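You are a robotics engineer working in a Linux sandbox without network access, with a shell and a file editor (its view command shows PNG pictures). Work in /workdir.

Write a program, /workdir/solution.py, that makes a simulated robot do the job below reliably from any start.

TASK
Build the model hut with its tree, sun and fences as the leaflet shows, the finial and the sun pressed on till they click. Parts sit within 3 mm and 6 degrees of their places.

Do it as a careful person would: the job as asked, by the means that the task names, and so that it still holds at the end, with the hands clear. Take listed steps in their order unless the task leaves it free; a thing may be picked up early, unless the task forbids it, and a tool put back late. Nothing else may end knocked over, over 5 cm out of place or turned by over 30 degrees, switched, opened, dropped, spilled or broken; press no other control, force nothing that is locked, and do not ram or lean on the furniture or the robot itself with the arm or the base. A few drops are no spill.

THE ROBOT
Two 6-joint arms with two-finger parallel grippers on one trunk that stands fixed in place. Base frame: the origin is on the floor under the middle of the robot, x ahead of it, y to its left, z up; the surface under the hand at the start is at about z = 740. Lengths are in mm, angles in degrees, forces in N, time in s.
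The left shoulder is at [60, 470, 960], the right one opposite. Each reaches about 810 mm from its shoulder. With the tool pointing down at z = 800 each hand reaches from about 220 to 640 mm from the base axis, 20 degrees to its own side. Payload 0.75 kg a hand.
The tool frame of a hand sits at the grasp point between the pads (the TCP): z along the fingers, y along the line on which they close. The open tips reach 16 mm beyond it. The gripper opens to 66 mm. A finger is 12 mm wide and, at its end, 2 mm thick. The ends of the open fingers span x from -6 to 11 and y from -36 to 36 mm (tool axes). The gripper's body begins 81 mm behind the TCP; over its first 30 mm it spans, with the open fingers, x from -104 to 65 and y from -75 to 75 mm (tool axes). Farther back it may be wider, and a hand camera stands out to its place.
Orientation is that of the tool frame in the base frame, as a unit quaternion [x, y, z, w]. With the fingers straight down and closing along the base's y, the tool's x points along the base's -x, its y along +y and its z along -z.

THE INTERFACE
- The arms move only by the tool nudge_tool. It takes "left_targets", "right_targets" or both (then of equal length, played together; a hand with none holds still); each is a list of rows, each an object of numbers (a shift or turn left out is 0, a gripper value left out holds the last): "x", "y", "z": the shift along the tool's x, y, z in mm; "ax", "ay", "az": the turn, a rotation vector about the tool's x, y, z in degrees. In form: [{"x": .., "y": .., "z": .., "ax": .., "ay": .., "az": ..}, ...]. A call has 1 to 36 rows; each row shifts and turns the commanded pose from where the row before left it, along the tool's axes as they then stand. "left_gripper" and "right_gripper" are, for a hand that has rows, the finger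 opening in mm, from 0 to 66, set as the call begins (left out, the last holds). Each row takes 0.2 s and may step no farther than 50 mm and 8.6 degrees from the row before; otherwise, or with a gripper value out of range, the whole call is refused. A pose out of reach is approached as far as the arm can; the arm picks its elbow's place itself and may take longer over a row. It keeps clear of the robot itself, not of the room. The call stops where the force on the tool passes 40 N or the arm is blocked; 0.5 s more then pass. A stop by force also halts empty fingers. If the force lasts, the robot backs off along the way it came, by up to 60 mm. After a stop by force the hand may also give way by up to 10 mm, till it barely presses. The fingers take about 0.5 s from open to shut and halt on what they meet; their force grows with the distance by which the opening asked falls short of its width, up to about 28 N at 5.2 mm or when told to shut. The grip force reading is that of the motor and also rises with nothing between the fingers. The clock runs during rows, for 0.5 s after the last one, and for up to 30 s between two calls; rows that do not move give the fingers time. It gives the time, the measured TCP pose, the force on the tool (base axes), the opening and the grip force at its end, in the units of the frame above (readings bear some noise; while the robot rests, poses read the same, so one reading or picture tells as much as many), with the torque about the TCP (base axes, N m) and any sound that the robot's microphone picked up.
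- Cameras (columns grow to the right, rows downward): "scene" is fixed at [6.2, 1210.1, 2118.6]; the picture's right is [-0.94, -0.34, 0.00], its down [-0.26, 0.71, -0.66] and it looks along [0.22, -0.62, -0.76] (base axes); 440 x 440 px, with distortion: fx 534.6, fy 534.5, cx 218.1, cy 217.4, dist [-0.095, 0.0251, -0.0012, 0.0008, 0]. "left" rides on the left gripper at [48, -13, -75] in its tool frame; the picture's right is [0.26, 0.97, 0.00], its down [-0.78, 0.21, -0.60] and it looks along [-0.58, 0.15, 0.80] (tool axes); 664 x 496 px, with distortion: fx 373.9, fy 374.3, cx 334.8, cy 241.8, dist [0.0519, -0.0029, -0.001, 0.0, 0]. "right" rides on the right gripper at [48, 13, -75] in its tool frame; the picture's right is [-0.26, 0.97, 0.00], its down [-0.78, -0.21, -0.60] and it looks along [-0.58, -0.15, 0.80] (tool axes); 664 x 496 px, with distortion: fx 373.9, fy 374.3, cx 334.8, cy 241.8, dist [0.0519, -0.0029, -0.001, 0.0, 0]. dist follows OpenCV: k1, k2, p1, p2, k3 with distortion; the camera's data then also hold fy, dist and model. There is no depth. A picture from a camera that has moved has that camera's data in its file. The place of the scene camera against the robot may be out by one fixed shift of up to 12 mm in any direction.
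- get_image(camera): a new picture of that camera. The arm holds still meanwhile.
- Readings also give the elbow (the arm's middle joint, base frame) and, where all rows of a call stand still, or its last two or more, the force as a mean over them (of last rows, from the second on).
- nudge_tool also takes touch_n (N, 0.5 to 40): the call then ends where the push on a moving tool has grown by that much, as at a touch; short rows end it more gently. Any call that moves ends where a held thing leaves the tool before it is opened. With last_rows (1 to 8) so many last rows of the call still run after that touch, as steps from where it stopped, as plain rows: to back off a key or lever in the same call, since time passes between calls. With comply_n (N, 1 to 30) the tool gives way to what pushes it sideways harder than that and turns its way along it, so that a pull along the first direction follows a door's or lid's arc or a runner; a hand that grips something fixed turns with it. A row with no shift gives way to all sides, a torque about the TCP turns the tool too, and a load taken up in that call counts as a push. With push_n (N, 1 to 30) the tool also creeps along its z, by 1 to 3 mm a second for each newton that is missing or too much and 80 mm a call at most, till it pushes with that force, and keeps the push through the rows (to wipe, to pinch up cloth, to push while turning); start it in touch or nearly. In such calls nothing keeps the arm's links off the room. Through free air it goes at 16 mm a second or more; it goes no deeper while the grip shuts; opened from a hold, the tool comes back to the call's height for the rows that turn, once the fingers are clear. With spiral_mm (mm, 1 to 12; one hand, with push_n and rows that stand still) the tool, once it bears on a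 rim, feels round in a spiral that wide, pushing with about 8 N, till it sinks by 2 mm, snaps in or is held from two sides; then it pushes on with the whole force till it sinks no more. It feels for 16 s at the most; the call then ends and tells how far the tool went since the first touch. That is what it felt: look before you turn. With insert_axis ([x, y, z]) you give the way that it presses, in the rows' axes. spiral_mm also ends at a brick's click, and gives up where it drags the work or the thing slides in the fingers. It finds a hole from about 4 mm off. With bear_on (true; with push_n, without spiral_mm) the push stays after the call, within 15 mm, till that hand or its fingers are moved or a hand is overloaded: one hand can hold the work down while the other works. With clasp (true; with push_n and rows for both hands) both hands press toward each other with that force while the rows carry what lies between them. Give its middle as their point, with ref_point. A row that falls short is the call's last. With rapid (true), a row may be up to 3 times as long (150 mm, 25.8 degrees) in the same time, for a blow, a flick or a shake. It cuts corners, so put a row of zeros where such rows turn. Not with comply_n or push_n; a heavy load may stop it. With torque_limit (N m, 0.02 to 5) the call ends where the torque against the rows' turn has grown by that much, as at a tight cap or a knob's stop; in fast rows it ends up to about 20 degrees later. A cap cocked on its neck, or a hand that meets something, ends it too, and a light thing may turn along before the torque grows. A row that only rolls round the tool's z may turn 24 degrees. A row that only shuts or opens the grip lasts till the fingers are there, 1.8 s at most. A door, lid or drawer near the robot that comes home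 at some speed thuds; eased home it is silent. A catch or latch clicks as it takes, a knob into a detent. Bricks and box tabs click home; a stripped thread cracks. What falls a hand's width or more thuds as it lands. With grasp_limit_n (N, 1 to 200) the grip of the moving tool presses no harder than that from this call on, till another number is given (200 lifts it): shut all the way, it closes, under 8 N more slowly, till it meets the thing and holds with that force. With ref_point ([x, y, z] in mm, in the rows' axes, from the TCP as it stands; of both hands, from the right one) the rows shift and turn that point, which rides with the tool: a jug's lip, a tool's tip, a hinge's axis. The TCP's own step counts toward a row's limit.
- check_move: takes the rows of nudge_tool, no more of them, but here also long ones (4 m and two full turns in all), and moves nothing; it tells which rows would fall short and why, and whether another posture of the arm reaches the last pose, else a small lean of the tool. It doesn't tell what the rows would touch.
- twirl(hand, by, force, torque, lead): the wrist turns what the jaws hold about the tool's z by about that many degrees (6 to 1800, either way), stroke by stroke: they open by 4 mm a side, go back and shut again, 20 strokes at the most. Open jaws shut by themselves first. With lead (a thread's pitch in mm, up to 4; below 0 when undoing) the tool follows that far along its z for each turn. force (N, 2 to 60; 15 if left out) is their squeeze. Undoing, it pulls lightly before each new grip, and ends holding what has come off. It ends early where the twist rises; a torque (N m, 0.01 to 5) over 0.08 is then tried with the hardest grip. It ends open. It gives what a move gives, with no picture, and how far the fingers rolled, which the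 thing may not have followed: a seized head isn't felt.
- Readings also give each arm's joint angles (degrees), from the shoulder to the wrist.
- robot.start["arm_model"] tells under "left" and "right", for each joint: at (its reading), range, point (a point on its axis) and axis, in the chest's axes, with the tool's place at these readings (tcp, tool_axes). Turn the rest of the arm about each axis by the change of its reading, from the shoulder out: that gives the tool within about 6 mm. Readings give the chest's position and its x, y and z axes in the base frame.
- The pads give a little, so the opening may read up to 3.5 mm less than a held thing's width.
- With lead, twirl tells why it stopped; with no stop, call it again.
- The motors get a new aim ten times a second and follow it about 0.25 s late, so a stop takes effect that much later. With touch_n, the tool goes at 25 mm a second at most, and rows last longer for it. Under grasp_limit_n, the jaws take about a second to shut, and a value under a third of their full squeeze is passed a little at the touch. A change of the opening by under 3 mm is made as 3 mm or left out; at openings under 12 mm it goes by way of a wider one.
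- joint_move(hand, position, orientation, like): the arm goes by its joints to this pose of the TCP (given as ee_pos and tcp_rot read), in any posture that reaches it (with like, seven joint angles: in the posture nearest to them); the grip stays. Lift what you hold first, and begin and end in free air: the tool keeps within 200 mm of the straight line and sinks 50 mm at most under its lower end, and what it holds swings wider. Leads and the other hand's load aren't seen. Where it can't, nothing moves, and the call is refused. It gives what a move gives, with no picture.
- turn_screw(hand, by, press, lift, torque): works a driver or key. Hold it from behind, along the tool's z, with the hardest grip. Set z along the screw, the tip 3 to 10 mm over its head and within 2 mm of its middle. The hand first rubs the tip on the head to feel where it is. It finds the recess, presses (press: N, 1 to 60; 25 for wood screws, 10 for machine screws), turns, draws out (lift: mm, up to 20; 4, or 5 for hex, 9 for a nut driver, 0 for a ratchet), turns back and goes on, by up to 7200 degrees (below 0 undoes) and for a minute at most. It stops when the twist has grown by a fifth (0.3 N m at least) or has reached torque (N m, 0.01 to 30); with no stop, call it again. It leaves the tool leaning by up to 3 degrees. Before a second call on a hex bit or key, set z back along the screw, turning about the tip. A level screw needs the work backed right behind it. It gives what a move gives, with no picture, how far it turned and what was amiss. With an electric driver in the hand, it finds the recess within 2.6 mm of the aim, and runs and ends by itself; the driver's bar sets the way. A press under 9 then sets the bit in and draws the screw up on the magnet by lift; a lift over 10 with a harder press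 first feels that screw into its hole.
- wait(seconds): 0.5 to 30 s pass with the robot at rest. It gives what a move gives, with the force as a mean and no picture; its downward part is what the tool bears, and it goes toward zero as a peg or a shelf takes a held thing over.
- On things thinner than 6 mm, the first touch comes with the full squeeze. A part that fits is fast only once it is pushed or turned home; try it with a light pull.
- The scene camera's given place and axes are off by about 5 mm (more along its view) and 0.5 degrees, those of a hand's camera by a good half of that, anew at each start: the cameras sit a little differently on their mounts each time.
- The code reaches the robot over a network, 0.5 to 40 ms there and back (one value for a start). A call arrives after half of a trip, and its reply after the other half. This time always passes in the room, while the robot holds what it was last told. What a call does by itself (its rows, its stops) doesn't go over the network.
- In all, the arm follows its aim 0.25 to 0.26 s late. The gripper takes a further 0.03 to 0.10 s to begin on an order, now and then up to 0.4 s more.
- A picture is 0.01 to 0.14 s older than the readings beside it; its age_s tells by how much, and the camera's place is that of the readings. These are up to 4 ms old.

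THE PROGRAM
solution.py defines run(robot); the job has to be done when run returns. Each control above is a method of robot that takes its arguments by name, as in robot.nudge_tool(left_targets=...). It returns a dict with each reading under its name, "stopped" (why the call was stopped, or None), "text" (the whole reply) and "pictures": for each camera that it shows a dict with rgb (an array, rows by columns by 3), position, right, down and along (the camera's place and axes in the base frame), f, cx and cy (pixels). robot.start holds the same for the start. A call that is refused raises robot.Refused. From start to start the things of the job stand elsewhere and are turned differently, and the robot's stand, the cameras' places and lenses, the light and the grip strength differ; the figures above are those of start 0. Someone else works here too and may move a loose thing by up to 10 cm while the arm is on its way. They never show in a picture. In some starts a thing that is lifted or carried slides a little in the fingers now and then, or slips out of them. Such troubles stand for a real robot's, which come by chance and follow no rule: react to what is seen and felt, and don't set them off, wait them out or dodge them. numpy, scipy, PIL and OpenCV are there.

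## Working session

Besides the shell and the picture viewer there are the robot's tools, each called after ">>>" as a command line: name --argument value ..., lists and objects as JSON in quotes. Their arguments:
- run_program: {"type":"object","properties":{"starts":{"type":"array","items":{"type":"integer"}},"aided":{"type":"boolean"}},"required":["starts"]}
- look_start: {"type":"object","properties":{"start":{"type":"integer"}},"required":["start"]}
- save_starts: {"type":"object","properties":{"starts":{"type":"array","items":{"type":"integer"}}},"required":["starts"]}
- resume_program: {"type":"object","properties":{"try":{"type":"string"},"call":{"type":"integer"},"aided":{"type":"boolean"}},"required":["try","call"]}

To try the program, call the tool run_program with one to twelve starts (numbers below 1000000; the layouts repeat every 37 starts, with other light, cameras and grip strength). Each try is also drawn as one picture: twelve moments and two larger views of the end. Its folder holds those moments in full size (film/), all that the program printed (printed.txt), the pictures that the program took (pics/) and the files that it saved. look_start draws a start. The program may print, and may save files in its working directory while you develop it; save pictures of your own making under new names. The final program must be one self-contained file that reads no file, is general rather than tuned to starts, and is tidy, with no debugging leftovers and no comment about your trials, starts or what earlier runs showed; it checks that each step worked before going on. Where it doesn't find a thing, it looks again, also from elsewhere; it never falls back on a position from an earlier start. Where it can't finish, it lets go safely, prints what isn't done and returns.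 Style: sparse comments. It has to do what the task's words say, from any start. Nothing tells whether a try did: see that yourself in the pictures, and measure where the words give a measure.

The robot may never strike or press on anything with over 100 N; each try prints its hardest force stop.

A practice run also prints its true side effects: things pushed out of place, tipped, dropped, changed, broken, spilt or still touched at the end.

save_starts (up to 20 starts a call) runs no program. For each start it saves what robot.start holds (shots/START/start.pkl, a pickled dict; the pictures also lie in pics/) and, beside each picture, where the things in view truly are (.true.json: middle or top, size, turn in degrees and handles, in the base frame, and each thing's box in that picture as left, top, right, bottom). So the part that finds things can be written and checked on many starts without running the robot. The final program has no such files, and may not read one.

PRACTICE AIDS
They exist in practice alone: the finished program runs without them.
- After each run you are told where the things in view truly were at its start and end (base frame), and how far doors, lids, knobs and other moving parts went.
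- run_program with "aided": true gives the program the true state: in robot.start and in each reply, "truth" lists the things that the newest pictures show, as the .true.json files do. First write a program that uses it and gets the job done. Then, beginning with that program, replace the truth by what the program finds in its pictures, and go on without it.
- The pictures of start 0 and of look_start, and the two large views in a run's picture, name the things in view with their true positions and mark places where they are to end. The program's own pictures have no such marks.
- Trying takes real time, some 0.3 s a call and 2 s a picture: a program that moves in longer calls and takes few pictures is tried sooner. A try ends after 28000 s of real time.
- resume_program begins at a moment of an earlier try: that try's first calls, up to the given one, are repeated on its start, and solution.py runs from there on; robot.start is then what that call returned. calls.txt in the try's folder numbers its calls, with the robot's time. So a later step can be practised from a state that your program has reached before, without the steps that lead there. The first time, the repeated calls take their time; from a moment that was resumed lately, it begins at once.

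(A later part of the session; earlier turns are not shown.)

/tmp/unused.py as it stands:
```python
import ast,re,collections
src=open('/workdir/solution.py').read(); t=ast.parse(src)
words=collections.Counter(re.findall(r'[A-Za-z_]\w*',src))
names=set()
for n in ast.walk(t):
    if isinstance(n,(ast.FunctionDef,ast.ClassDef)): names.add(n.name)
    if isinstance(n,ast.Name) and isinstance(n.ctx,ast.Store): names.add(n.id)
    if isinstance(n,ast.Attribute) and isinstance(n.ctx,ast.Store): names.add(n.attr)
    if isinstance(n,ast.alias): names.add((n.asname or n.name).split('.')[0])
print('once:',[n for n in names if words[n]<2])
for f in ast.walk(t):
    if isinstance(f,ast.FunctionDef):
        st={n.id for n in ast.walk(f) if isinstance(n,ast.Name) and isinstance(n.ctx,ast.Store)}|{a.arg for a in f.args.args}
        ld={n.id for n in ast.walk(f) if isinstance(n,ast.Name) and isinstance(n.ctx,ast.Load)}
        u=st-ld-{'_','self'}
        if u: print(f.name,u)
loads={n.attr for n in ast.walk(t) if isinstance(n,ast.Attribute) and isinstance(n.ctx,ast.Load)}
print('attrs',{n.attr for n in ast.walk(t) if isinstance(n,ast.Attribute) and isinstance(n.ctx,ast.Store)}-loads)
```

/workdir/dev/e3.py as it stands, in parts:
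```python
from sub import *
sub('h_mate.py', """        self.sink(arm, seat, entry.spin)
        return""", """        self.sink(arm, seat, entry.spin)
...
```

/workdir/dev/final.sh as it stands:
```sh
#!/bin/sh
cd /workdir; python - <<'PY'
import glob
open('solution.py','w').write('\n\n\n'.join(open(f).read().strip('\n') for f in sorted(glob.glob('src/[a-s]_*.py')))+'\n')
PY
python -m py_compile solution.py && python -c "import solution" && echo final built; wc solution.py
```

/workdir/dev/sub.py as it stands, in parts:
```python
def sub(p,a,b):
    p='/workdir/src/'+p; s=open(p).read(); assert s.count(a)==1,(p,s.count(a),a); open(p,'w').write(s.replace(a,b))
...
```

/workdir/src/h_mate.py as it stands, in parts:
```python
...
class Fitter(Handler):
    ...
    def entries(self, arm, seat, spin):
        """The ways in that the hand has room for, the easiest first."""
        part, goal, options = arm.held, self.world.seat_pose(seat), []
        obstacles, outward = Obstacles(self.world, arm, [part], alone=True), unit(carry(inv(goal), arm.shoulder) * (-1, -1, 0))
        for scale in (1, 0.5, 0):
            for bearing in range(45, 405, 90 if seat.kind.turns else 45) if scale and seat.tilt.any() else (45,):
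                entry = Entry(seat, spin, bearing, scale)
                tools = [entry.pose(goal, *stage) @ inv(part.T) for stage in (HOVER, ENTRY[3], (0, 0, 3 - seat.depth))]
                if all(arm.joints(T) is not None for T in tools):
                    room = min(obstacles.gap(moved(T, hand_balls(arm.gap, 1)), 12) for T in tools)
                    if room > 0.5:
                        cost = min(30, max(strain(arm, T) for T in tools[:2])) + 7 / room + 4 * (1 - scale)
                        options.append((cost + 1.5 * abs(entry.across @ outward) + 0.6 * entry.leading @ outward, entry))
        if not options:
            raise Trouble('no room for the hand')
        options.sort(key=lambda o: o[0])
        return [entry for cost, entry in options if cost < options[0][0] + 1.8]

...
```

```bash
cd /workdir; grep -n "\.opening" src/*.py; sed -n 1,277p src/c_arm.py
```

```text
src/c_arm.py:121:        self.seen_from, self.held, self.held_width, self.opening, self.other = self.q, None, 0, 66, None
src/c_arm.py:192:            self.opening = options[self.side + '_gripper'] = float(np.clip(gap, 0, 66))
# ---------------------------------------------------------------- arms

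LINKS = [((0, 0, 0), 2), ((0, 0, 0), 1), ((59.55, 0, 300), 1), ((0, 0, 300), 2), ((0, 0, 0), 1), ((0, 0, 0), 2)]
HAND_LENGTH = 199.75
JOINT_LOW = np.array([-150, -60, 18, -165, 12, -171])
JOINT_HIGH = np.array([150, 67, 150, 165, 121, 171])
STRETCH = 594
# Friction lets a joint rest anywhere in a band round its command; the shoulder's band widens and sinks with its load.
BAND = np.array([0.3, 1.2, 0.75, 0.26, 0.38, 0.3])
BAND_MIDDLE = np.array([0, 0.13, 0.36, 0, 0, 0])
BAND_GROWTH = np.array([0, 0.14, 0, 0, 0, 0])
STIFFNESS = np.array([150, 265, 227, 78, 37, 10]) * DEG
OFFSET, SAG, BASE, TIP, DRIFT, MOUNT = (slice(*s) for s in ((0, 6), (6, 10), (10, 16), (16, 22), (22, 28), (28, 34)))
LINKAGE = slice(0, MOUNT.start)
ARM_SIGMA = np.r_[[2.5] * 6, 0.1, 0.2, 0.8, 0.8, [6] * 3, [0.5] * 3, [0.4] * 3, [0.2] * 3,
                  [0.3] * 3, [0.1] * 3, [2.6] * 3, [0.35] * 3]
FINGER_TIP = 16.41


def chain(shoulder, q):
    T, out = frame(shoulder), []
    for (offset, axis), a in zip(LINKS, q):
        c, s = math.cos(a * DEG), math.sin(a * DEG)
        T = T @ frame(offset, ((c, -s, 0), (s, c, 0), (0, 0, 1)) if axis == 2 else ((c, 0, s), (0, 1, 0), (-s, 0, c)))
        out.append(T)
    return out + [T @ frame((0, 0, HAND_LENGTH))]


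def solve(shoulder, T):
    x, y, z = T[:3, 3] - HAND_LENGTH * T[:3, 2] - shoulder
    r = math.hypot(x, y)
    bend = math.acos(min(1, max(-1, (r * r + z * z - 305.85 ** 2 - 300 ** 2) / (2 * 305.85 * 300))))
    lean = math.atan2(r, z) - math.atan2(300 * math.sin(bend), 305.85 + 300 * math.cos(bend))
    waist = math.atan2(y, x)
    c, s, cp, sp = math.cos(waist), math.sin(waist), math.cos(lean + bend), math.sin(lean + bend)
    W = np.array([[c * cp, s * cp, -sp], [-s, c, 0], [c * sp, s * sp, cp]]) @ T[:3, :3]
    wrist = math.atan2(W[1, 2], W[0, 2]), math.acos(min(1, max(-1, W[2, 2]))), math.atan2(W[2, 1], -W[2, 0])
    return np.array([waist, lean, bend, *wrist]) / DEG + (0, -11.227, 11.227, 0, 0, 0)


def joint_twists(links):
    axes = np.array([T[:3, axis] for T, (_, axis) in zip(links, LINKS)])
    return np.c_[np.cross([T[:3, 3] for T in links[:6]], axes) * DEG, axes].T


def weight_torques(links):
    masses = [(1.0, links[2][:3, 3], 1), (0.8, links[3][:3, 3], 2), (0.6, carry(links[6], (0, 0, -110)), 4)]
    J = joint_twists(links) / DEG
    return np.array([sum(-0.01 * m * (J[2, j] + np.cross(J[3:, j], p * DEG)[2]) for m, p, last in masses if j <= last)
                     for j in range(1, 5)])


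def finger_section(depth):
    """Extent in x and y of a finger, measured from its pad, this far behind its tip."""
    knuckle = np.interp(depth, (42, 56, 72, 82), (0, 8, 5, 0))
    return (max(-1.35 - 0.359 * depth, -27), min(8.33 + 0.207 * depth + knuckle, 28), min(2.69 + 0.415 * depth, 24))


def finger_shape(side):
    shape = Shape('black')

    def at(x, y, depth):
        return np.array([[x, side * y, FINGER_TIP - depth]])

    lines = [(at(9.16, 4.35, 4), at(15.78, 17.63, 36), (0.5, 0.5 * side, 0.7)),
             (at(6.8, 0, 0), at(0.15, 0, 0), (0, -0.7 * side, 0.7)),
             (at(-2.79, 0.4, 4), at(-22.89, 5.94, 60), (-0.7, -0.7 * side, 0))]
    facing = np.array([9, 0, -9])
    for A, B, outward in lines:
        shape.add(A, B, outward + facing, outward - facing, SMOOTH)
    for depths in ((-0.6, 42), (42, 56, 75)):
        corners = []
        for d in depths:
            x0, x1, thick = finger_section(d)
            corners += [at(x, y, d) for x in (x0 - 0.8, x1 + 0.8) for y in (0.1 * d - 0.2, thick + 0.8)]
        shape.block(np.vstack(corners))
    return shape


def finger_balls():
    balls = []
    for d in (1, 4, 8, 13, 19, 26, 34, 43, 53, 64, 76, 88):
        x0, x1, thick = finger_section(d)
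        r = min(thick / 2, 5)
        for x in np.linspace(x0 + r, x1 - r, 3 if d < 30 else 5):
            balls += [(x, y, FINGER_TIP - d, r) for y in ((r,) if d < 10 else (r + 0.05 * d, thick - r))]
    return np.array(balls)


PALM = (Shape('black').block(np.vstack([level(rect(56, 160), z) for z in (-62, -200)]))
        .block(np.vstack([level(rect(46, 50, 52), z) for z in (-60, -105)])))
FINGERS = {side: finger_shape(side) for side in (-1, 1)}
FINGER_BALLS = finger_balls()
BODY_BALLS = np.array([(x, y, z, 12) for x in (-13, 13) for y in np.linspace(-65, 65, 10) for z in (-92, -110)]
                      + [(54, y, -84, 15) for y in (-13, 13)] + [(34, 0, -94, 14), (-45, 0, -122, 20)]
                      + [(-82, y, z, 24) for y in (-10, 10) for z in (-112, -130)]
                      + [(0, 0, z, 38) for z in (-135, -165, -200)], float)


def hand_balls(gap, margin=4):
    finger = FINGER_BALLS + (0, gap / 2, 0, 0)
    return np.vstack([finger, finger * (1, -1, 1, 1), BODY_BALLS + (0, 0, 0, margin)])


def moved(T, balls):
    return np.c_[carry(T, balls[:, :3]), balls[:, 3]]


class Arm:
    """One arm: its readings, its command, and the model that turns readings into the true pose."""

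    def __init__(self, side, robot, at):
        self.side, self.robot, self.at = side, robot, at
        self.sign = 1 if side == 'left' else -1
        self.shoulder = np.array([60.0, 470 * self.sign, 960])
        self.par = np.zeros(len(ARM_SIGMA))
        self.note(robot.start)
        self.command = self.reading
        self.mount = inv(self.reading) @ camera_pose(robot.start['pictures'][side])
        self.trim, self.band_side = np.zeros((2, 6))
        self.seen_from, self.held, self.held_width, self.opening, self.other = self.q, None, 0, 66, None
        self.balance, self.taken_from = np.ones(3, np.float32), None

    def note(self, reply):
        self.reading = frame(reply[self.side + '_ee_pos'], Rotation.from_quat(reply[self.side + '_tcp_rot']).as_matrix())
        self.q = solve(self.shoulder, self.reading)
        self.gap = reply[self.side + '_finger_gap']
        self.reply = reply

    def base(self):
        return frame(self.shoulder) @ twist(self.par[BASE]) @ frame(-self.shoulder)

    def error(self, q):
        load = weight_torques(chain(self.shoulder, q))
        return self.par[OFFSET] + np.r_[0, self.par[SAG] * load, 0], load

    def pose(self, q=None):
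        q = self.q if q is None else q
        return self.base() @ chain(self.shoulder, q + self.error(q)[0])[6] @ twist(self.par[TIP] + self.par[DRIFT])

    def jacobian(self, size, q=None):
        q = self.q if q is None else q
        error, load = self.error(q)
        links = chain(self.shoulder, q + error)
        J = np.zeros((6, len(self.par)))
        J[:, OFFSET] = adjoint(self.base()) @ joint_twists(links)
        J[:, SAG] = J[:, 1:5] * load
        J[:, BASE] = adjoint(frame(self.shoulder))
        J[:, TIP] = J[:, DRIFT] = adjoint(self.base() @ links[6])
        full = np.zeros((6, size))
        full[:, self.at] = J
        return full

    def eye(self):
        return self.mount @ twist(self.par[MOUNT])

    def joints(self, T, exact=True):
        """Joint readings that put the tool truly at T, or None where it is out of reach."""
        T = inv(self.base()) @ T @ inv(twist(self.par[TIP] + self.par[DRIFT]))
        if norm(T[:3, 3] - HAND_LENGTH * T[:3, 2] - self.shoulder) > STRETCH + 7 * exact:
            return None
        true = solve(self.shoulder, T)
        q = true - self.par[OFFSET]
        if exact:
            q = true - self.error(q)[0]
        return q if (q > JOINT_LOW - 2 * exact).all() and (q < JOINT_HIGH + 2 * exact).all() else None

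    def balls(self, q=None, gap=None):
        q = self.q if q is None else q
        links = chain(self.shoulder, q + self.par[OFFSET])
        forearm = np.linspace(links[2][:3, 3], links[3][:3, 3], 6)
        return np.vstack([moved(self.base() @ links[6], hand_balls(self.gap if gap is None else gap)), level(forearm, 45)])

    def laden_balls(self, q=None, gap=None):
        balls = self.balls(q, gap)
        return np.vstack([balls, moved(self.pose(q) @ self.held.T, self.held.shape.cloud)]) if self.held else balls

    def shapes(self):
        T = self.pose()
        return [(FINGERS[side], T @ frame((0, side * self.gap / 2, 0))) for side in (-1, 1)] + [(PALM, T)]

    def send(self, poses, gap=None, rest=0, **options):
        rows, last = [], self.command
        for T in poses:
            step = untwist(inv(last) @ T)
            n = int(max(norm(step[:3]) / 49, norm(step[3:]) / 8.5)) + 1
            for A, B in itertools.pairwise([blend(last, T, k / n) for k in range(n + 1)]):
                rows.append(dict(zip(('x', 'y', 'z', 'ax', 'ay', 'az'), map(float, untwist(inv(A) @ B)))))
            last = T
        rows += [{'x': 0.0}] * rest
        if gap is not None:
            self.opening = options[self.side + '_gripper'] = float(np.clip(gap, 0, 66))
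        for k in range(0, len(rows), 36):
            self.note(self.robot.nudge_tool(**{self.side + '_targets': rows[k:k + 36]}, **options))
            self.other.note(self.reply)
            if self.reply['stopped'] or 'out of reach' in self.reply['text']:
                self.command, self.band_side = self.reading, np.zeros(6)
                if not self.reply['stopped']:
                    self.catch_up()
                return False
        self.command = last
        return True

    def command_for(self, q, side):
        """The joint command that leaves the arm at q after a move to this side of the friction bands."""
        growth = BAND_GROWTH * weight_torques(chain(self.shoulder, q))[0]
        return q - BAND_MIDDLE - growth + side * (BAND + growth) / 2

    def catch_up(self):
        """Rows are relative, so the robot's own command can drift from ours; this sets one that keeps the arm where it is."""
        T, like = chain(self.shoulder, self.command_for(self.q, 0))[6], self.reply[self.side + '_joint angles']
        with contextlib.suppress(self.robot.Refused):
            self.note(self.robot.joint_move(hand=self.side, position=T[:3, 3].tolist(), like=like,
                                            orientation=Rotation.from_matrix(T[:3, :3]).as_quat().tolist()))
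            self.command, (self.trim, self.band_side) = T, np.zeros((2, 6))

    def lead_for(self, force):
        """How far the commands must lead the joints for the tool to push with this force."""
        links = chain(self.shoulder, self.q)
        return (adjoint(frame(-links[6][:3, 3])) @ joint_twists(links))[:3].T @ force / DEG / 1000 / STIFFNESS

    def give(self, point):
        """How a point that rides with the tool gives way, for each mm that it is pushed up."""
        shift = carry(self.pose(self.q + self.lead_for(UP)) @ inv(self.pose()), point) - point
        return shift / shift[2]

    def follow(self, path, lead=None, **options):
        """Goes through joint positions, leading each joint across its friction band; lead is for moves in touch."""
        poses, q, gain = [], self.q, 0.45 if norm(path[-1] - self.q) < 5 else 0.7
        for target in path:
            self.band_side = np.clip(self.band_side + (target - q) / 0.06, -1, 1)
            q = target
            aim = self.command_for(q, self.band_side) + self.trim + (0 if lead is None else lead)
            aim[2] = max(aim[2], 16)
            poses.append(chain(self.shoulder, aim)[6])
        done = self.send(poses, **options)
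        if done and lead is None:
            self.trim = np.clip(self.trim + gain * (q - self.q), -2, 2)
        return done

    def ease(self, lead):
        """Takes back a lead, so that the tool rests where it is."""
        self.follow([self.q] * 2, lead=lead / 2)
        self.follow([self.q] * 2, lead=0)

    def trace(self, poses, **options):
        path = [self.joints(T) for T in poses]
        if path[-1] is None:
            raise Trouble('out of reach')
        return self.follow([q for q in path if q is not None], **options)

    def line(self, T, step=12, **options):
        A = self.pose()
        way = untwist(inv(A) @ T)
        n = int(max(norm(way[:3]) / step, norm(way[3:]) / 5)) + 1
        return self.trace([blend(A, T, k / n) for k in range(1, n + 1)], **options)

    def sweep(self, stations, **options):
        path, q = [], self.q
        for target in stations:
            way = untwist(inv(chain(self.shoulder, q)[6]) @ chain(self.shoulder, target)[6])
            pace = 28 if self.held else 36
            n = int(max(norm(way[:3]) / pace, norm(way[3:]) / 7, np.abs(target - q).max() / 7.5)) + 2
            shares = np.cumsum(np.r_[0.5, np.ones(n - 1), 0.4])
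            path += [q + (target - q) * w for w in shares / shares[-1]]
            q = target
        return self.follow(path, **options)

    def grip(self, gap, rest=3):
        return self.send([], gap, rest)


def camera_pose(picture):
    U, _, V = np.linalg.svd(np.c_[picture['right'], picture['down'], picture['along']])
    return frame(picture['position'], U @ V)
```

```bash
cd /workdir; grep -n "opening" src/z_debug.py; cat > dev/e_tmp.py <<'EOF'
from sub import *
sub('c_arm.py',"self.seen_from, self.held, self.held_width, self.opening, self.other = self.q, None, 0, 66, None","self.seen_from, self.held, self.held_width, self.other = self.q, None, 0, None")
sub('c_arm.py',"self.opening = options[","options[")
sub('h_mate.py',"options[0][0] + 1.8]","options[0][0] + 2.4]")
EOF
cd dev; python e_tmp.py; cd ..; dev/final.sh; python /tmp/unused.py; grep -c "\.opening" solution.py; cp solution.py final_053.py
```

```text
final built
  2497  15756 124377 solution.py
once: []
attrs set()
0
```

>>> run_program --starts '[326,327,328,329,330,331,332,333,334,335,336,337]'

```text
start 326: the program ran to its end; ended at 1632 s after 936 calls; force stops 0; side effects: none; picture: runs/053_start326/film.png
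truly, at the start (base frame, mm): model lawn middle [449.0, 128.0, 753.0], turned 78.0 degrees; grooved corner post middle [290.0, 549.0, 789.0], turned -89.0 degrees; grooved corner post middle [291.0, 494.0, 789.0], turned -89.0 degrees; grooved corner post middle [292.0, 438.0, 789.0], turned -89.0 degrees; grooved corner post middle [293.0, 382.0, 789.0], turned -89.0 degrees; door wall middle [428.0, 523.0, 783.0], turned -89.0 degrees; window wall middle [431.0, 413.0, 783.0], turned -89.0 degrees; plain wall middle [503.0, 525.0, 783.0], turned -89.0 degrees; plain wall middle [506.0, 415.0, 783.0], turned -89.0 degrees; picket fence middle [356.0, 522.0, 770.0], turned -89.0 degrees; picket fence middle [359.0, 412.0, 770.0], turned -89.0 degrees; large roof tier middle [492.0, -157.0, 772.0], turned -91.0 degrees; medium roof tier middle [338.0, -146.0, 776.0], turned -91.0 degrees; small roof tier middle [317.0, -273.0, 775.0], turned -91.0 degrees; tree trunk middle [407.0, -301.0, 801.0], turned -91.0 degrees; large tree crown middle [465.0, -291.0, 769.0], turned -91.0 degrees
truly, at the end (base frame, mm): model lawn middle [326.0, 128.0, 753.0], turned 85.0 degrees; grooved corner post middle [352.0, 147.0, 795.0], turned 176.0 degrees; grooved corner post middle [345.0, 62.0, 795.0], turned 85.0 degrees; grooved corner post middle [268.0, 153.0, 795.0], turned -95.0 degrees; grooved corner post middle [261.0, 69.0, 795.0], turned -5.0 degrees; window wall middle [310.0, 150.0, 801.0], turned 175.0 degrees; plain wall middle [304.0, 66.0, 801.0], turned -4.0 degrees; picket fence middle [400.0, 44.0, 778.0], turned 85.0 degrees; picket fence middle [409.0, 156.0, 778.0], turned 86.0 degrees; large roof tier middle [307.0, 109.0, 850.0], turned -64.0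 degrees; medium roof tier middle [308.0, 109.0, 875.0], turned -110.0 degrees; small roof tier middle [307.0, 108.0, 897.0], turned -154.0 degrees; large tree crown middle [295.0, 239.0, 839.0], turned 55.0 degrees; small tree crown middle [295.0, 239.0, 863.0], turned -66.0 degrees; sun pole middle [245.0, 7.0, 829.0], turned -170.0 degrees; roof finial middle [307.0, 108.0, 912.0], turned 57.0 degrees
The model is built.

start 327: the program ran to its end; ended at 1655 s after 922 calls; force stops 0; side effects: none; picture: runs/053_start327/film.png
truly, at the start (base frame, mm): model lawn middle [452.0, 33.0, 753.0], turned -173.0 degrees; grooved corner post middle [347.0, 461.0, 789.0], turned -92.0 degrees; grooved corner post middle [344.0, 405.0, 789.0], turned -92.0 degrees; grooved corner post middle [342.0, 349.0, 789.0], turned -92.0 degrees; grooved corner post middle [340.0, 293.0, 789.0], turned -92.0 degrees; window wall middle [479.0, 317.0, 783.0], turned -92.0 degrees; plain wall middle [558.0, 423.0, 783.0], turned -92.0 degrees; plain wall middle [554.0, 313.0, 783.0], turned -92.0 degrees; picket fence middle [411.0, 429.0, 770.0], turned -92.0 degrees; picket fence middle [407.0, 320.0, 770.0], turned -92.0 degrees; large roof tier middle [538.0, -188.0, 772.0], turned -89.0 degrees; medium roof tier middle [384.0, -183.0, 776.0], turned -89.0 degrees; small roof tier middle [369.0, -311.0, 775.0], turned -89.0 degrees; tree trunk middle [459.0, -335.0, 801.0], turned -89.0 degrees; large tree crown middle [517.0, -322.0, 769.0], turned -89.0 degrees; small tree crown middle [632.0, -317.0, 762.0], turned -135.0 degrees
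truly, at the end (base frame, mm): model lawn middle [411.0, 75.0, 753.0], turned -179.0 degrees; grooved corner post middle [390.0, 98.0, 795.0], turned -89.0 degrees; grooved corner post middle [475.0, 100.0, 795.0], turned -179.0 degrees; grooved corner post middle [392.0, 14.0, 795.0], turned 1.0 degrees; grooved corner post middle [476.0, 16.0, 795.0], turned 91.0 degrees; door wall middle [432.0, 99.0, 801.0], turned 1.0 degrees; plain wall middle [434.0, 15.0, 801.0], turned -178.0 degrees; picket fence middle [487.0, 156.0, 778.0], turned -179.0 degrees; picket fence middle [376.0, 154.0, 778.0], turned 1.0 degrees; large roof tier middle [432.0, 57.0, 850.0], turned -74.0 degrees; medium roof tier middle [432.0, 57.0, 875.0], turned -17.0 degrees; small roof tier middle [432.0, 57.0, 897.0], turned 46.0 degrees; tree trunk middle [304.0, 33.0, 809.0], turned -40.0 degrees; large tree crown middle [304.0, 33.0, 839.0], turned -44.0 degrees; small tree crown middle [303.0, 32.0, 863.0], turned -158.0 degrees; sun pole middle [540.0, 5.0, 829.0], turned -89.0 degrees
Looking again: the finial is not where it was.
The model is built.

start 328: the program ran to its end; ended at 1714 s after 942 calls; force stops 0; side effects: none; picture: runs/053_start328/film.png
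truly, at the start (base frame, mm): model lawn middle [438.0, -41.0, 753.0], turned -83.0 degrees; grooved corner post middle [335.0, 358.0, 789.0], turned -83.0 degrees; grooved corner post middle [342.0, 302.0, 789.0], turned -83.0 degrees; grooved corner post middle [349.0, 247.0, 789.0], turned -83.0 degrees; grooved corner post middle [356.0, 191.0, 789.0], turned -83.0 degrees; door wall middle [475.0, 347.0, 783.0], turned -83.0 degrees; window wall middle [490.0, 238.0, 783.0], turned -83.0 degrees; plain wall middle [550.0, 357.0, 783.0], turned -83.0 degrees; plain wall middle [564.0, 248.0, 783.0], turned -83.0 degrees; picket fence middle [404.0, 338.0, 770.0], turned -83.0 degrees; picket fence middle [418.0, 229.0, 770.0], turned -83.0 degrees; large roof tier middle [534.0, -299.0, 772.0], turned -90.0 degrees; medium roof tier middle [380.0, -291.0, 776.0], turned -90.0 degrees; small roof tier middle [362.0, -419.0, 775.0], turned -90.0 degrees; tree trunk middle [452.0, -445.0, 801.0], turned -90.0 degrees; large tree crown middle [510.0, -433.0, 769.0], turned -90.0 degrees
truly, at the end (base frame, mm): model lawn middle [354.0, -11.0, 753.0], turned -91.0 degrees; grooved corner post middle [330.0, -30.0, 795.0], turned -1.0 degrees; grooved corner post middle [331.0, 54.0, 795.0], turned -91.0 degrees; grooved corner post middle [414.0, -32.0, 795.0], turned 89.0 degrees; grooved corner post middle [415.0, 52.0, 795.0], turned 179.0 degrees; door wall middle [331.0, 12.0, 801.0], turned -91.0 degrees; window wall middle [372.0, -31.0, 801.0], turned 179.0 degrees; plain wall middle [374.0, 53.0, 801.0], turned -1.0 degrees; picket fence middle [276.0, 69.0, 778.0], turned -91.0 degrees; picket fence middle [274.0, -44.0, 778.0], turned 89.0 degrees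; large roof tier middle [374.0, 11.0, 850.0], turned -47.0 degrees; medium roof tier middle [374.0, 11.0, 875.0], turned -3.0 degrees; small roof tier middle [373.0, 11.0, 897.0], turned 88.0 degrees; large tree crown middle [392.0, -119.0, 839.0], turned -46.0 degrees; small tree crown middle [393.0, -120.0, 863.0], turned -14.0 degrees; sun pole middle [429.0, 116.0, 829.0], turned -107.0 degrees
The model is built.

start 329: the program ran to its end; ended at 1723 s after 969 calls; force stops 0; side effects: none; picture: runs/053_start329/film.png
truly, at the start (base frame, mm): model lawn middle [473.0, 4.0, 753.0], turned -92.0 degrees; grooved corner post middle [338.0, 445.0, 789.0], turned -85.0 degrees; grooved corner post middle [343.0, 390.0, 789.0], turned -85.0 degrees; grooved corner post middle [348.0, 334.0, 789.0], turned -85.0 degrees; grooved corner post middle [352.0, 278.0, 789.0], turned -85.0 degrees; door wall middle [478.0, 428.0, 783.0], turned -85.0 degrees; window wall middle [487.0, 319.0, 783.0], turned -85.0 degrees; plain wall middle [553.0, 435.0, 783.0], turned -85.0 degrees; plain wall middle [562.0, 325.0, 783.0], turned -85.0 degrees; picket fence middle [406.0, 422.0, 770.0], turned -85.0 degrees; picket fence middle [416.0, 312.0, 770.0], turned -85.0 degrees; large roof tier middle [534.0, -249.0, 772.0], turned -90.0 degrees; medium roof tier middle [380.0, -241.0, 776.0], turned -90.0 degrees; small roof tier middle [362.0, -369.0, 775.0], turned -90.0 degrees; tree trunk middle [452.0, -395.0, 801.0], turned -90.0 degrees; large tree crown middle [520.0, -413.0, 769.0], turned 157.0 degrees
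truly, at the end (base frame, mm): model lawn middle [348.0, 7.0, 753.0], turned -91.0 degrees; grooved corner post middle [323.0, -12.0, 795.0], turned -1.0 degrees; grooved corner post middle [325.0, 72.0, 795.0], turned -91.0 degrees; grooved corner post middle [409.0, 71.0, 795.0], turned 179.0 degrees; door wall middle [324.0, 31.0, 801.0], turned -91.0 degrees; plain wall middle [368.0, 71.0, 801.0], turned -2.0 degrees; picket fence middle [270.0, 86.0, 778.0], turned -91.0 degrees; picket fence middle [268.0, -25.0, 778.0], turned -91.0 degrees; large roof tier middle [367.0, 29.0, 850.0], turned -60.0 degrees; medium roof tier middle [367.0, 29.0, 875.0], turned -31.0 degrees; small roof tier middle [367.0, 29.0, 897.0], turned 176.0 degrees; small tree crown middle [386.0, -101.0, 863.0], turned 121.0 degrees; sun pole middle [423.0, 134.0, 829.0], turned -106.0 degrees; roof finial middle [367.0, 29.0, 912.0], turned 13.0 degrees; wooden sun middle [423.0, 134.0, 909.0], turned -73.0 degrees; hut wall board middle [455.0, 371.0, 749.0], turned -85.0 degrees
Looking again: the small roof slipped out of the fingers.
The model is built.

start 330: the program ran to its end; ended at 1453 s after 807 calls; force stops 0; side effects: none; picture: runs/053_start330/film.png
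truly, at the start (base frame, mm): model lawn middle [479.0, 136.0, 753.0], turned -92.0 degrees; grooved corner post middle [295.0, 577.0, 789.0], turned -91.0 degrees; grooved corner post middle [294.0, 521.0, 789.0], turned -91.0 degrees; grooved corner post middle [293.0, 465.0, 789.0], turned -91.0 degrees; grooved corner post middle [293.0, 409.0, 789.0], turned -91.0 degrees; door wall middle [432.0, 546.0, 783.0], turned -91.0 degrees; window wall middle [431.0, 436.0, 783.0], turned -91.0 degrees; plain wall middle [507.0, 546.0, 783.0], turned -91.0 degrees; plain wall middle [506.0, 436.0, 783.0], turned -91.0 degrees; picket fence middle [360.0, 547.0, 770.0], turned -91.0 degrees; picket fence middle [359.0, 437.0, 770.0], turned -91.0 degrees; large roof tier middle [488.0, -123.0, 772.0], turned -89.0 degrees; medium roof tier middle [333.0, -117.0, 776.0], turned -89.0 degrees; small roof tier middle [320.0, -309.0, 772.0], turned 174.0 degrees; tree trunk middle [408.0, -270.0, 801.0], turned -89.0 degrees; large tree crown middle [466.0, -257.0, 769.0], turned -89.0 degrees
truly, at the end (base frame, mm): model lawn middle [364.0, 129.0, 753.0], turned -91.0 degrees; grooved corner post middle [339.0, 109.0, 795.0], turned -1.0 degrees; grooved corner post middle [340.0, 194.0, 795.0], turned -91.0 degrees; grooved corner post middle [425.0, 192.0, 795.0], turned 179.0 degrees; door wall middle [340.0, 152.0, 801.0], turned -90.0 degrees; plain wall middle [382.0, 193.0, 801.0], turned -1.0 degrees; picket fence middle [285.0, 209.0, 778.0], turned -91.0 degrees; picket fence middle [284.0, 96.0, 778.0], turned -91.0 degrees; large roof tier middle [383.0, 151.0, 850.0], turned -3.0 degrees; medium roof tier middle [384.0, 150.0, 875.0], turned -93.0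 degrees; small roof tier middle [383.0, 150.0, 897.0], turned -38.0 degrees; tree trunk middle [402.0, 21.0, 809.0], turned -62.0 degrees; large tree crown middle [403.0, 21.0, 839.0], turned -61.0 degrees; small tree crown middle [403.0, 21.0, 863.0], turned 80.0 degrees; sun pole middle [438.0, 256.0, 829.0], turned -129.0 degrees; roof finial middle [383.0, 150.0, 912.0], turned 57.0 degrees
The model is built.

start 331: the program ran to its end; ended at 1692 s after 912 calls; force stops 0; side effects: none; picture: runs/053_start331/film.png
truly, at the start (base frame, mm): model lawn middle [519.0, 162.0, 753.0], turned -94.0 degrees; grooved corner post middle [344.0, 589.0, 789.0], turned -87.0 degrees; grooved corner post middle [346.0, 533.0, 789.0], turned -87.0 degrees; grooved corner post middle [349.0, 477.0, 789.0], turned -87.0 degrees; grooved corner post middle [352.0, 421.0, 789.0], turned -87.0 degrees; door wall middle [483.0, 567.0, 783.0], turned -87.0 degrees; window wall middle [488.0, 457.0, 783.0], turned -87.0 degrees; plain wall middle [558.0, 570.0, 783.0], turned -87.0 degrees; plain wall middle [563.0, 460.0, 783.0], turned -87.0 degrees; picket fence middle [411.0, 563.0, 770.0], turned -87.0 degrees; picket fence middle [416.0, 453.0, 770.0], turned -87.0 degrees; large roof tier middle [537.0, -111.0, 772.0], turned -95.0 degrees; medium roof tier middle [384.0, -90.0, 776.0], turned -95.0 degrees; small roof tier middle [352.0, -237.0, 775.0], turned -101.0 degrees; tree trunk middle [444.0, -250.0, 801.0], turned -95.0 degrees; large tree crown middle [503.0, -242.0, 769.0], turned -95.0 degrees
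truly, at the end (base frame, mm): model lawn middle [442.0, 175.0, 753.0], turned -126.0 degrees; grooved corner post middle [411.0, 172.0, 795.0], turned -36.0 degrees; grooved corner post middle [460.0, 241.0, 795.0], turned -126.0 degrees; door wall middle [435.0, 207.0, 801.0], turned 54.0 degrees; plain wall middle [494.0, 216.0, 801.0], turned -37.0 degrees; picket fence middle [423.0, 285.0, 778.0], turned 54.0 degrees; picket fence middle [357.0, 194.0, 778.0], turned 54.0 degrees; large roof tier middle [470.0, 181.0, 850.0], turned -65.0 degrees; medium roof tier middle [470.0, 181.0, 875.0], turned -81.0 degrees; small roof tier middle [469.0, 181.0, 897.0], turned -62.0 degrees; tree trunk middle [411.0, 64.0, 809.0], turned -23.0 degrees; large tree crown middle [412.0, 64.0, 839.0], turned -35.0 degrees; small tree crown middle [411.0, 64.0, 863.0], turned -160.0 degrees; sun pole middle [575.0, 236.0, 829.0], turned -96.0 degrees; roof finial middle [469.0, 181.0, 912.0], turned 67.0 degrees; wooden sun middle [575.0, 236.0, 909.0], turned -48.0 degrees
The model is built.

start 332: the program ran to its end; ended at 1486 s after 823 calls; force stops 1, the hardest at 40 N; side effects: none; picture: runs/053_start332/film.png
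truly, at the start (base frame, mm): model lawn middle [451.0, -69.0, 753.0], turned -83.0 degrees; grooved corner post middle [330.0, 356.0, 789.0], turned -90.0 degrees; grooved corner post middle [330.0, 300.0, 789.0], turned -90.0 degrees; grooved corner post middle [330.0, 244.0, 789.0], turned -90.0 degrees; grooved corner post middle [331.0, 188.0, 789.0], turned -90.0 degrees; door wall middle [468.0, 327.0, 783.0], turned -90.0 degrees; window wall middle [469.0, 217.0, 783.0], turned -90.0 degrees; plain wall middle [543.0, 328.0, 783.0], turned -90.0 degrees; plain wall middle [544.0, 218.0, 783.0], turned -90.0 degrees; picket fence middle [396.0, 327.0, 770.0], turned -90.0 degrees; picket fence middle [397.0, 217.0, 770.0], turned -90.0 degrees; large roof tier middle [535.0, -335.0, 772.0], turned -90.0 degrees; medium roof tier middle [381.0, -328.0, 776.0], turned -90.0 degrees; small roof tier middle [361.0, -515.0, 774.0], turned -108.0 degrees; tree trunk middle [453.0, -482.0, 801.0], turned -90.0 degrees; large tree crown middle [511.0, -470.0, 769.0], turned -90.0 degrees
truly, at the end (base frame, mm): model lawn middle [348.0, -28.0, 753.0], turned -91.0 degrees; grooved corner post middle [324.0, -48.0, 795.0], turned -1.0 degrees; grooved corner post middle [326.0, 36.0, 795.0], turned -91.0 degrees; grooved corner post middle [410.0, 35.0, 795.0], turned 179.0 degrees; door wall middle [325.0, -6.0, 801.0], turned -91.0 degrees; plain wall middle [367.0, 36.0, 801.0], turned -1.0 degrees; picket fence middle [269.0, 51.0, 778.0], turned -91.0 degrees; picket fence middle [268.0, -62.0, 778.0], turned -91.0 degrees; large roof tier middle [367.0, -6.0, 850.0], turned -46.0 degrees; medium roof tier middle [367.0, -5.0, 875.0], turned -61.0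 degrees; small roof tier middle [367.0, -6.0, 897.0], turned 43.0 degrees; tree trunk middle [387.0, -137.0, 809.0], turned -46.0 degrees; large tree crown middle [388.0, -137.0, 839.0], turned -61.0 degrees; small tree crown middle [387.0, -136.0, 863.0], turned -28.0 degrees; sun pole middle [422.0, 99.0, 829.0], turned -138.0 degrees; roof finial middle [367.0, -6.0, 912.0], turned 14.0 degrees
The model is built.

start 333: the program ran to its end; ended at 1945 s after 1053 calls; force stops 0; side effects: none; picture: runs/053_start333/film.png
truly, at the start (base frame, mm): model lawn middle [465.0, 174.0, 753.0], turned 0.0 degrees; grooved corner post middle [354.0, 531.0, 789.0], turned -90.0 degrees; grooved corner post middle [354.0, 475.0, 789.0], turned -90.0 degrees; grooved corner post middle [354.0, 419.0, 789.0], turned -90.0 degrees; grooved corner post middle [353.0, 363.0, 789.0], turned -90.0 degrees; door wall middle [492.0, 501.0, 783.0], turned -90.0 degrees; window wall middle [491.0, 391.0, 783.0], turned -90.0 degrees; plain wall middle [567.0, 500.0, 783.0], turned -90.0 degrees; plain wall middle [566.0, 390.0, 783.0], turned -90.0 degrees; picket fence middle [420.0, 502.0, 770.0], turned -90.0 degrees; picket fence middle [419.0, 392.0, 770.0], turned -90.0 degrees; large roof tier middle [532.0, -151.0, 772.0], turned -93.0 degrees; medium roof tier middle [379.0, -135.0, 776.0], turned -93.0 degrees; small roof tier middle [339.0, -323.0, 773.0], turned -145.0 degrees; tree trunk middle [443.0, -292.0, 801.0], turned -93.0 degrees; large tree crown middle [501.0, -284.0, 769.0], turned -93.0 degrees
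truly, at the end (base frame, mm): model lawn middle [414.0, 176.0, 753.0], turned 1.0 degrees; grooved corner post middle [434.0, 152.0, 795.0], turned 91.0 degrees; grooved corner post middle [350.0, 150.0, 795.0], turned 1.0 degrees; grooved corner post middle [433.0, 236.0, 795.0], turned -179.0 degrees; grooved corner post middle [348.0, 235.0, 795.0], turned -89.0 degrees; plain wall middle [350.0, 193.0, 801.0], turned -89.0 degrees; plain wall middle [390.0, 235.0, 801.0], turned -179.0 degrees; picket fence middle [337.0, 94.0, 778.0], turned 1.0 degrees; picket fence middle [449.0, 96.0, 778.0], turned -179.0 degrees; large roof tier middle [391.0, 193.0, 850.0], turned -118.0 degrees; medium roof tier middle [390.0, 193.0, 875.0], turned -103.0 degrees; small roof tier middle [391.0, 193.0, 897.0], turned -6.0 degrees; sun pole middle [284.0, 245.0, 829.0], turned -135.0 degrees; roof finial middle [391.0, 193.0, 912.0], turned 46.0 degrees; wooden sun middle [284.0, 245.0, 909.0], turned 67.0 degrees; hut wall board middle [463.0, 446.0, 749.0], turned -90.0 degrees
Looking again: the large crown is not where it was.
The model is built.

start 334: the program ran to its end; ended at 1545 s after 868 calls; force stops 0; side effects: none; picture: runs/053_start334/film.png
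truly, at the start (base frame, mm): model lawn middle [521.0, -7.0, 753.0], turned -88.0 degrees; grooved corner post middle [391.0, 382.0, 789.0], turned -92.0 degrees; grooved corner post middle [389.0, 326.0, 789.0], turned -92.0 degrees; grooved corner post middle [386.0, 270.0, 789.0], turned -92.0 degrees; grooved corner post middle [384.0, 214.0, 789.0], turned -92.0 degrees; door wall middle [528.0, 347.0, 783.0], turned -92.0 degrees; window wall middle [523.0, 237.0, 783.0], turned -92.0 degrees; plain wall middle [603.0, 344.0, 783.0], turned -92.0 degrees; plain wall middle [598.0, 234.0, 783.0], turned -92.0 degrees; picket fence middle [456.0, 350.0, 770.0], turned -92.0 degrees; picket fence middle [451.0, 240.0, 770.0], turned -92.0 degrees; large roof tier middle [584.0, -315.0, 772.0], turned -89.0 degrees; medium roof tier middle [430.0, -309.0, 776.0], turned -89.0 degrees; small roof tier middle [414.0, -437.0, 775.0], turned -89.0 degrees; tree trunk middle [504.0, -462.0, 801.0], turned -89.0 degrees; large tree crown middle [562.0, -450.0, 769.0], turned -89.0 degrees
truly, at the end (base frame, mm): model lawn middle [408.0, -6.0, 753.0], turned -87.0 degrees; grooved corner post middle [385.0, -27.0, 795.0], turned 3.0 degrees; grooved corner post middle [381.0, 57.0, 795.0], turned -87.0 degrees; grooved corner post middle [465.0, 61.0, 795.0], turned -177.0 degrees; door wall middle [383.0, 16.0, 801.0], turned -88.0 degrees; plain wall middle [423.0, 59.0, 801.0], turned 2.0 degrees; picket fence middle [324.0, 68.0, 778.0], turned -87.0 degrees; picket fence middle [330.0, -44.0, 778.0], turned -88.0 degrees; large roof tier middle [425.0, 17.0, 850.0], turned -56.0 degrees; medium roof tier middle [425.0, 16.0, 875.0], turned 2.0 degrees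; small roof tier middle [425.0, 16.0, 897.0], turned 46.0 degrees; large tree crown middle [454.0, -112.0, 839.0], turned -43.0 degrees; small tree crown middle [453.0, -112.0, 863.0], turned -58.0 degrees; sun pole middle [474.0, 125.0, 829.0], turned -119.0 degrees; roof finial middle [425.0, 16.0, 912.0], turned 19.0 degrees; wooden sun middle [474.0, 125.0, 909.0], turned -77.0 degrees
The model is built.

start 335: the program ran to its end; ended at 355 s after 236 calls; force stops 0; side effects: none; picture: runs/053_start335/film.png
truly, at the start (base frame, mm): model lawn middle [458.0, 32.0, 753.0], turned 35.0 degrees; grooved corner post middle [349.0, 445.0, 789.0], turned -89.0 degrees; grooved corner post middle [350.0, 389.0, 789.0], turned -89.0 degrees; grooved corner post middle [351.0, 333.0, 789.0], turned -89.0 degrees; grooved corner post middle [352.0, 277.0, 789.0], turned -89.0 degrees; door wall middle [488.0, 418.0, 783.0], turned -89.0 degrees; window wall middle [490.0, 308.0, 783.0], turned -89.0 degrees; plain wall middle [563.0, 419.0, 783.0], turned -89.0 degrees; plain wall middle [565.0, 309.0, 783.0], turned -89.0 degrees; picket fence middle [416.0, 417.0, 770.0], turned -89.0 degrees; picket fence middle [418.0, 307.0, 770.0], turned -89.0 degrees; large roof tier middle [535.0, -274.0, 772.0], turned -92.0 degrees; medium roof tier middle [381.0, -261.0, 776.0], turned -92.0 degrees; small roof tier middle [345.0, -415.0, 775.0], turned 15.0 degrees; tree trunk middle [449.0, -417.0, 801.0], turned -92.0 degrees; large tree crown middle [507.0, -407.0, 769.0], turned -92.0 degrees
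truly, at the end (base frame, mm): model lawn middle [458.0, 32.0, 753.0], turned 35.0 degrees; grooved corner post middle [349.0, 445.0, 789.0], turned -89.0 degrees; grooved corner post middle [350.0, 389.0, 789.0], turned -89.0 degrees; grooved corner post middle [351.0, 333.0, 789.0], turned -89.0 degrees; grooved corner post middle [352.0, 277.0, 789.0], turned -89.0 degrees; door wall middle [488.0, 418.0, 783.0], turned -89.0 degrees; window wall middle [490.0, 308.0, 783.0], turned -89.0 degrees; plain wall middle [563.0, 419.0, 783.0], turned -89.0 degrees; plain wall middle [565.0, 309.0, 783.0], turned -89.0 degrees; picket fence middle [416.0, 417.0, 770.0], turned -89.0 degrees; picket fence middle [418.0, 307.0, 770.0], turned -89.0 degrees; large roof tier middle [535.0, -274.0, 772.0], turned -92.0 degrees; medium roof tier middle [381.0, -261.0, 776.0], turned -92.0 degrees; small roof tier middle [345.0, -415.0, 775.0], turned 15.0 degrees; tree trunk middle [449.0, -417.0, 801.0], turned -92.0 degrees; large tree crown middle [507.0, -407.0, 769.0], turned -92.0 degrees
Looking again: the tray is not in sight.
Looking again: the tray is not in sight.
Looking again: the tray is not in sight.
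Looking again: the tray is not in sight.
Looking again: the tray is not in sight.
Looking again: the tray is not in sight.
Not done: a post is not in place; a post is not in place; a post is not in place; a post is not in place; a plain wall is not in place; a plain wall is not in place; a door wall is not in place; a window wall is not in place; a large roof is not in place; a medium roof is not in place; a small roof is not in place; a finial is not in place; a pole is not in place; a trunk is not in place; a large crown is not in place; a small crown is not in place; a sun is not in place; a fence is not in place; a fence is not in place.

start 336: the program ran to its end; ended at 1561 s after 895 calls; force stops 0; side effects: none; picture: runs/053_start336/film.png
truly, at the start (base frame, mm): model lawn middle [461.0, 76.0, 753.0], turned -1.0 degrees; grooved corner post middle [342.0, 470.0, 789.0], turned -91.0 degrees; grooved corner post middle [341.0, 414.0, 789.0], turned -91.0 degrees; grooved corner post middle [340.0, 358.0, 789.0], turned -91.0 degrees; grooved corner post middle [339.0, 302.0, 789.0], turned -91.0 degrees; door wall middle [480.0, 438.0, 783.0], turned -91.0 degrees; window wall middle [477.0, 328.0, 783.0], turned -91.0 degrees; plain wall middle [555.0, 436.0, 783.0], turned -91.0 degrees; plain wall middle [552.0, 326.0, 783.0], turned -91.0 degrees; picket fence middle [408.0, 440.0, 770.0], turned -91.0 degrees; picket fence middle [405.0, 330.0, 770.0], turned -91.0 degrees; large roof tier middle [545.0, -192.0, 772.0], turned -87.0 degrees; medium roof tier middle [391.0, -192.0, 776.0], turned -87.0 degrees; small roof tier middle [377.0, -383.0, 773.0], turned 122.0 degrees; tree trunk middle [470.0, -342.0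, 801.0], turned -87.0 degrees; large tree crown middle [527.0, -327.0, 769.0], turned -87.0 degrees
truly, at the end (base frame, mm): model lawn middle [409.0, 45.0, 753.0], turned 0.0 degrees; grooved corner post middle [429.0, 21.0, 795.0], turned 90.0 degrees; grooved corner post middle [345.0, 21.0, 795.0], turned 0.0 degrees; grooved corner post middle [428.0, 106.0, 795.0], turned -180.0 degrees; door wall middle [386.0, 21.0, 801.0], turned 0.0 degrees; picket fence middle [331.0, -35.0, 778.0], turned 0.0 degrees; picket fence middle [443.0, -34.0, 778.0], turned 0.0 degrees; large roof tier middle [387.0, 64.0, 850.0], turned -59.0 degrees; medium roof tier middle [387.0, 63.0, 875.0], turned -119.0 degrees; small roof tier middle [386.0, 63.0, 897.0], turned -74.0 degrees; tree trunk middle [517.0, 86.0, 809.0], turned -106.0 degrees; large tree crown middle [517.0, 86.0, 839.0], turned -90.0 degrees; small tree crown middle [517.0, 86.0, 863.0], turned -167.0 degrees; sun pole middle [280.0, 116.0, 829.0], turned -140.0 degrees; roof finial middle [386.0, 63.0, 912.0], turned 1.0 degrees; wooden sun middle [280.0, 116.0, 909.0], turned -72.0 degrees
The model is built.

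start 337: the program ran to its end; ended at 1480 s after 842 calls; force stops 0; side effects: none; picture: runs/053_start337/film.png
truly, at the start (base frame, mm): model lawn middle [514.0, 46.0, 753.0], turned -89.0 degrees; grooved corner post middle [385.0, 435.0, 789.0], turned -85.0 degrees; grooved corner post middle [390.0, 379.0, 789.0], turned -85.0 degrees; grooved corner post middle [395.0, 323.0, 789.0], turned -85.0 degrees; grooved corner post middle [400.0, 268.0, 789.0], turned -85.0 degrees; door wall middle [525.0, 418.0, 783.0], turned -85.0 degrees; window wall middle [535.0, 309.0, 783.0], turned -85.0 degrees; plain wall middle [600.0, 425.0, 783.0], turned -85.0 degrees; plain wall middle [610.0, 315.0, 783.0], turned -85.0 degrees; picket fence middle [454.0, 412.0, 770.0], turned -85.0 degrees; picket fence middle [464.0, 302.0, 770.0], turned -85.0 degrees; large roof tier middle [584.0, -249.0, 772.0], turned -90.0 degrees; medium roof tier middle [430.0, -241.0, 776.0], turned -90.0 degrees; small roof tier middle [412.0, -369.0, 775.0], turned -90.0 degrees; tree trunk middle [502.0, -395.0, 801.0], turned -90.0 degrees; large tree crown middle [560.0, -383.0, 769.0], turned -90.0 degrees
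truly, at the end (base frame, mm): model lawn middle [408.0, 27.0, 753.0], turned -87.0 degrees; grooved corner post middle [385.0, 5.0, 795.0], turned 3.0 degrees; grooved corner post middle [381.0, 89.0, 795.0], turned -87.0 degrees; grooved corner post middle [469.0, 9.0, 795.0], turned 93.0 degrees; grooved corner post middle [466.0, 94.0, 795.0], turned -177.0 degrees; door wall middle [383.0, 48.0, 801.0], turned -87.0 degrees; window wall middle [427.0, 8.0, 801.0], turned -177.0 degrees; plain wall middle [424.0, 92.0, 801.0], turned 3.0 degrees; picket fence middle [325.0, 101.0, 778.0], turned -87.0 degrees; picket fence middle [330.0, -12.0, 778.0], turned 93.0 degrees; large roof tier middle [426.0, 49.0, 850.0], turned -58.0 degrees; medium roof tier middle [426.0, 48.0, 875.0], turned 62.0 degrees; small roof tier middle [425.0, 48.0, 897.0], turned -162.0 degrees; tree trunk middle [454.0, -79.0, 809.0], turned -54.0 degrees; large tree crown middle [454.0, -79.0, 839.0], turned -27.0 degrees; small tree crown middle [454.0, -79.0, 863.0], turned 65.0 degrees
Looking again: the lawn is not where it was.
The model is built.
```

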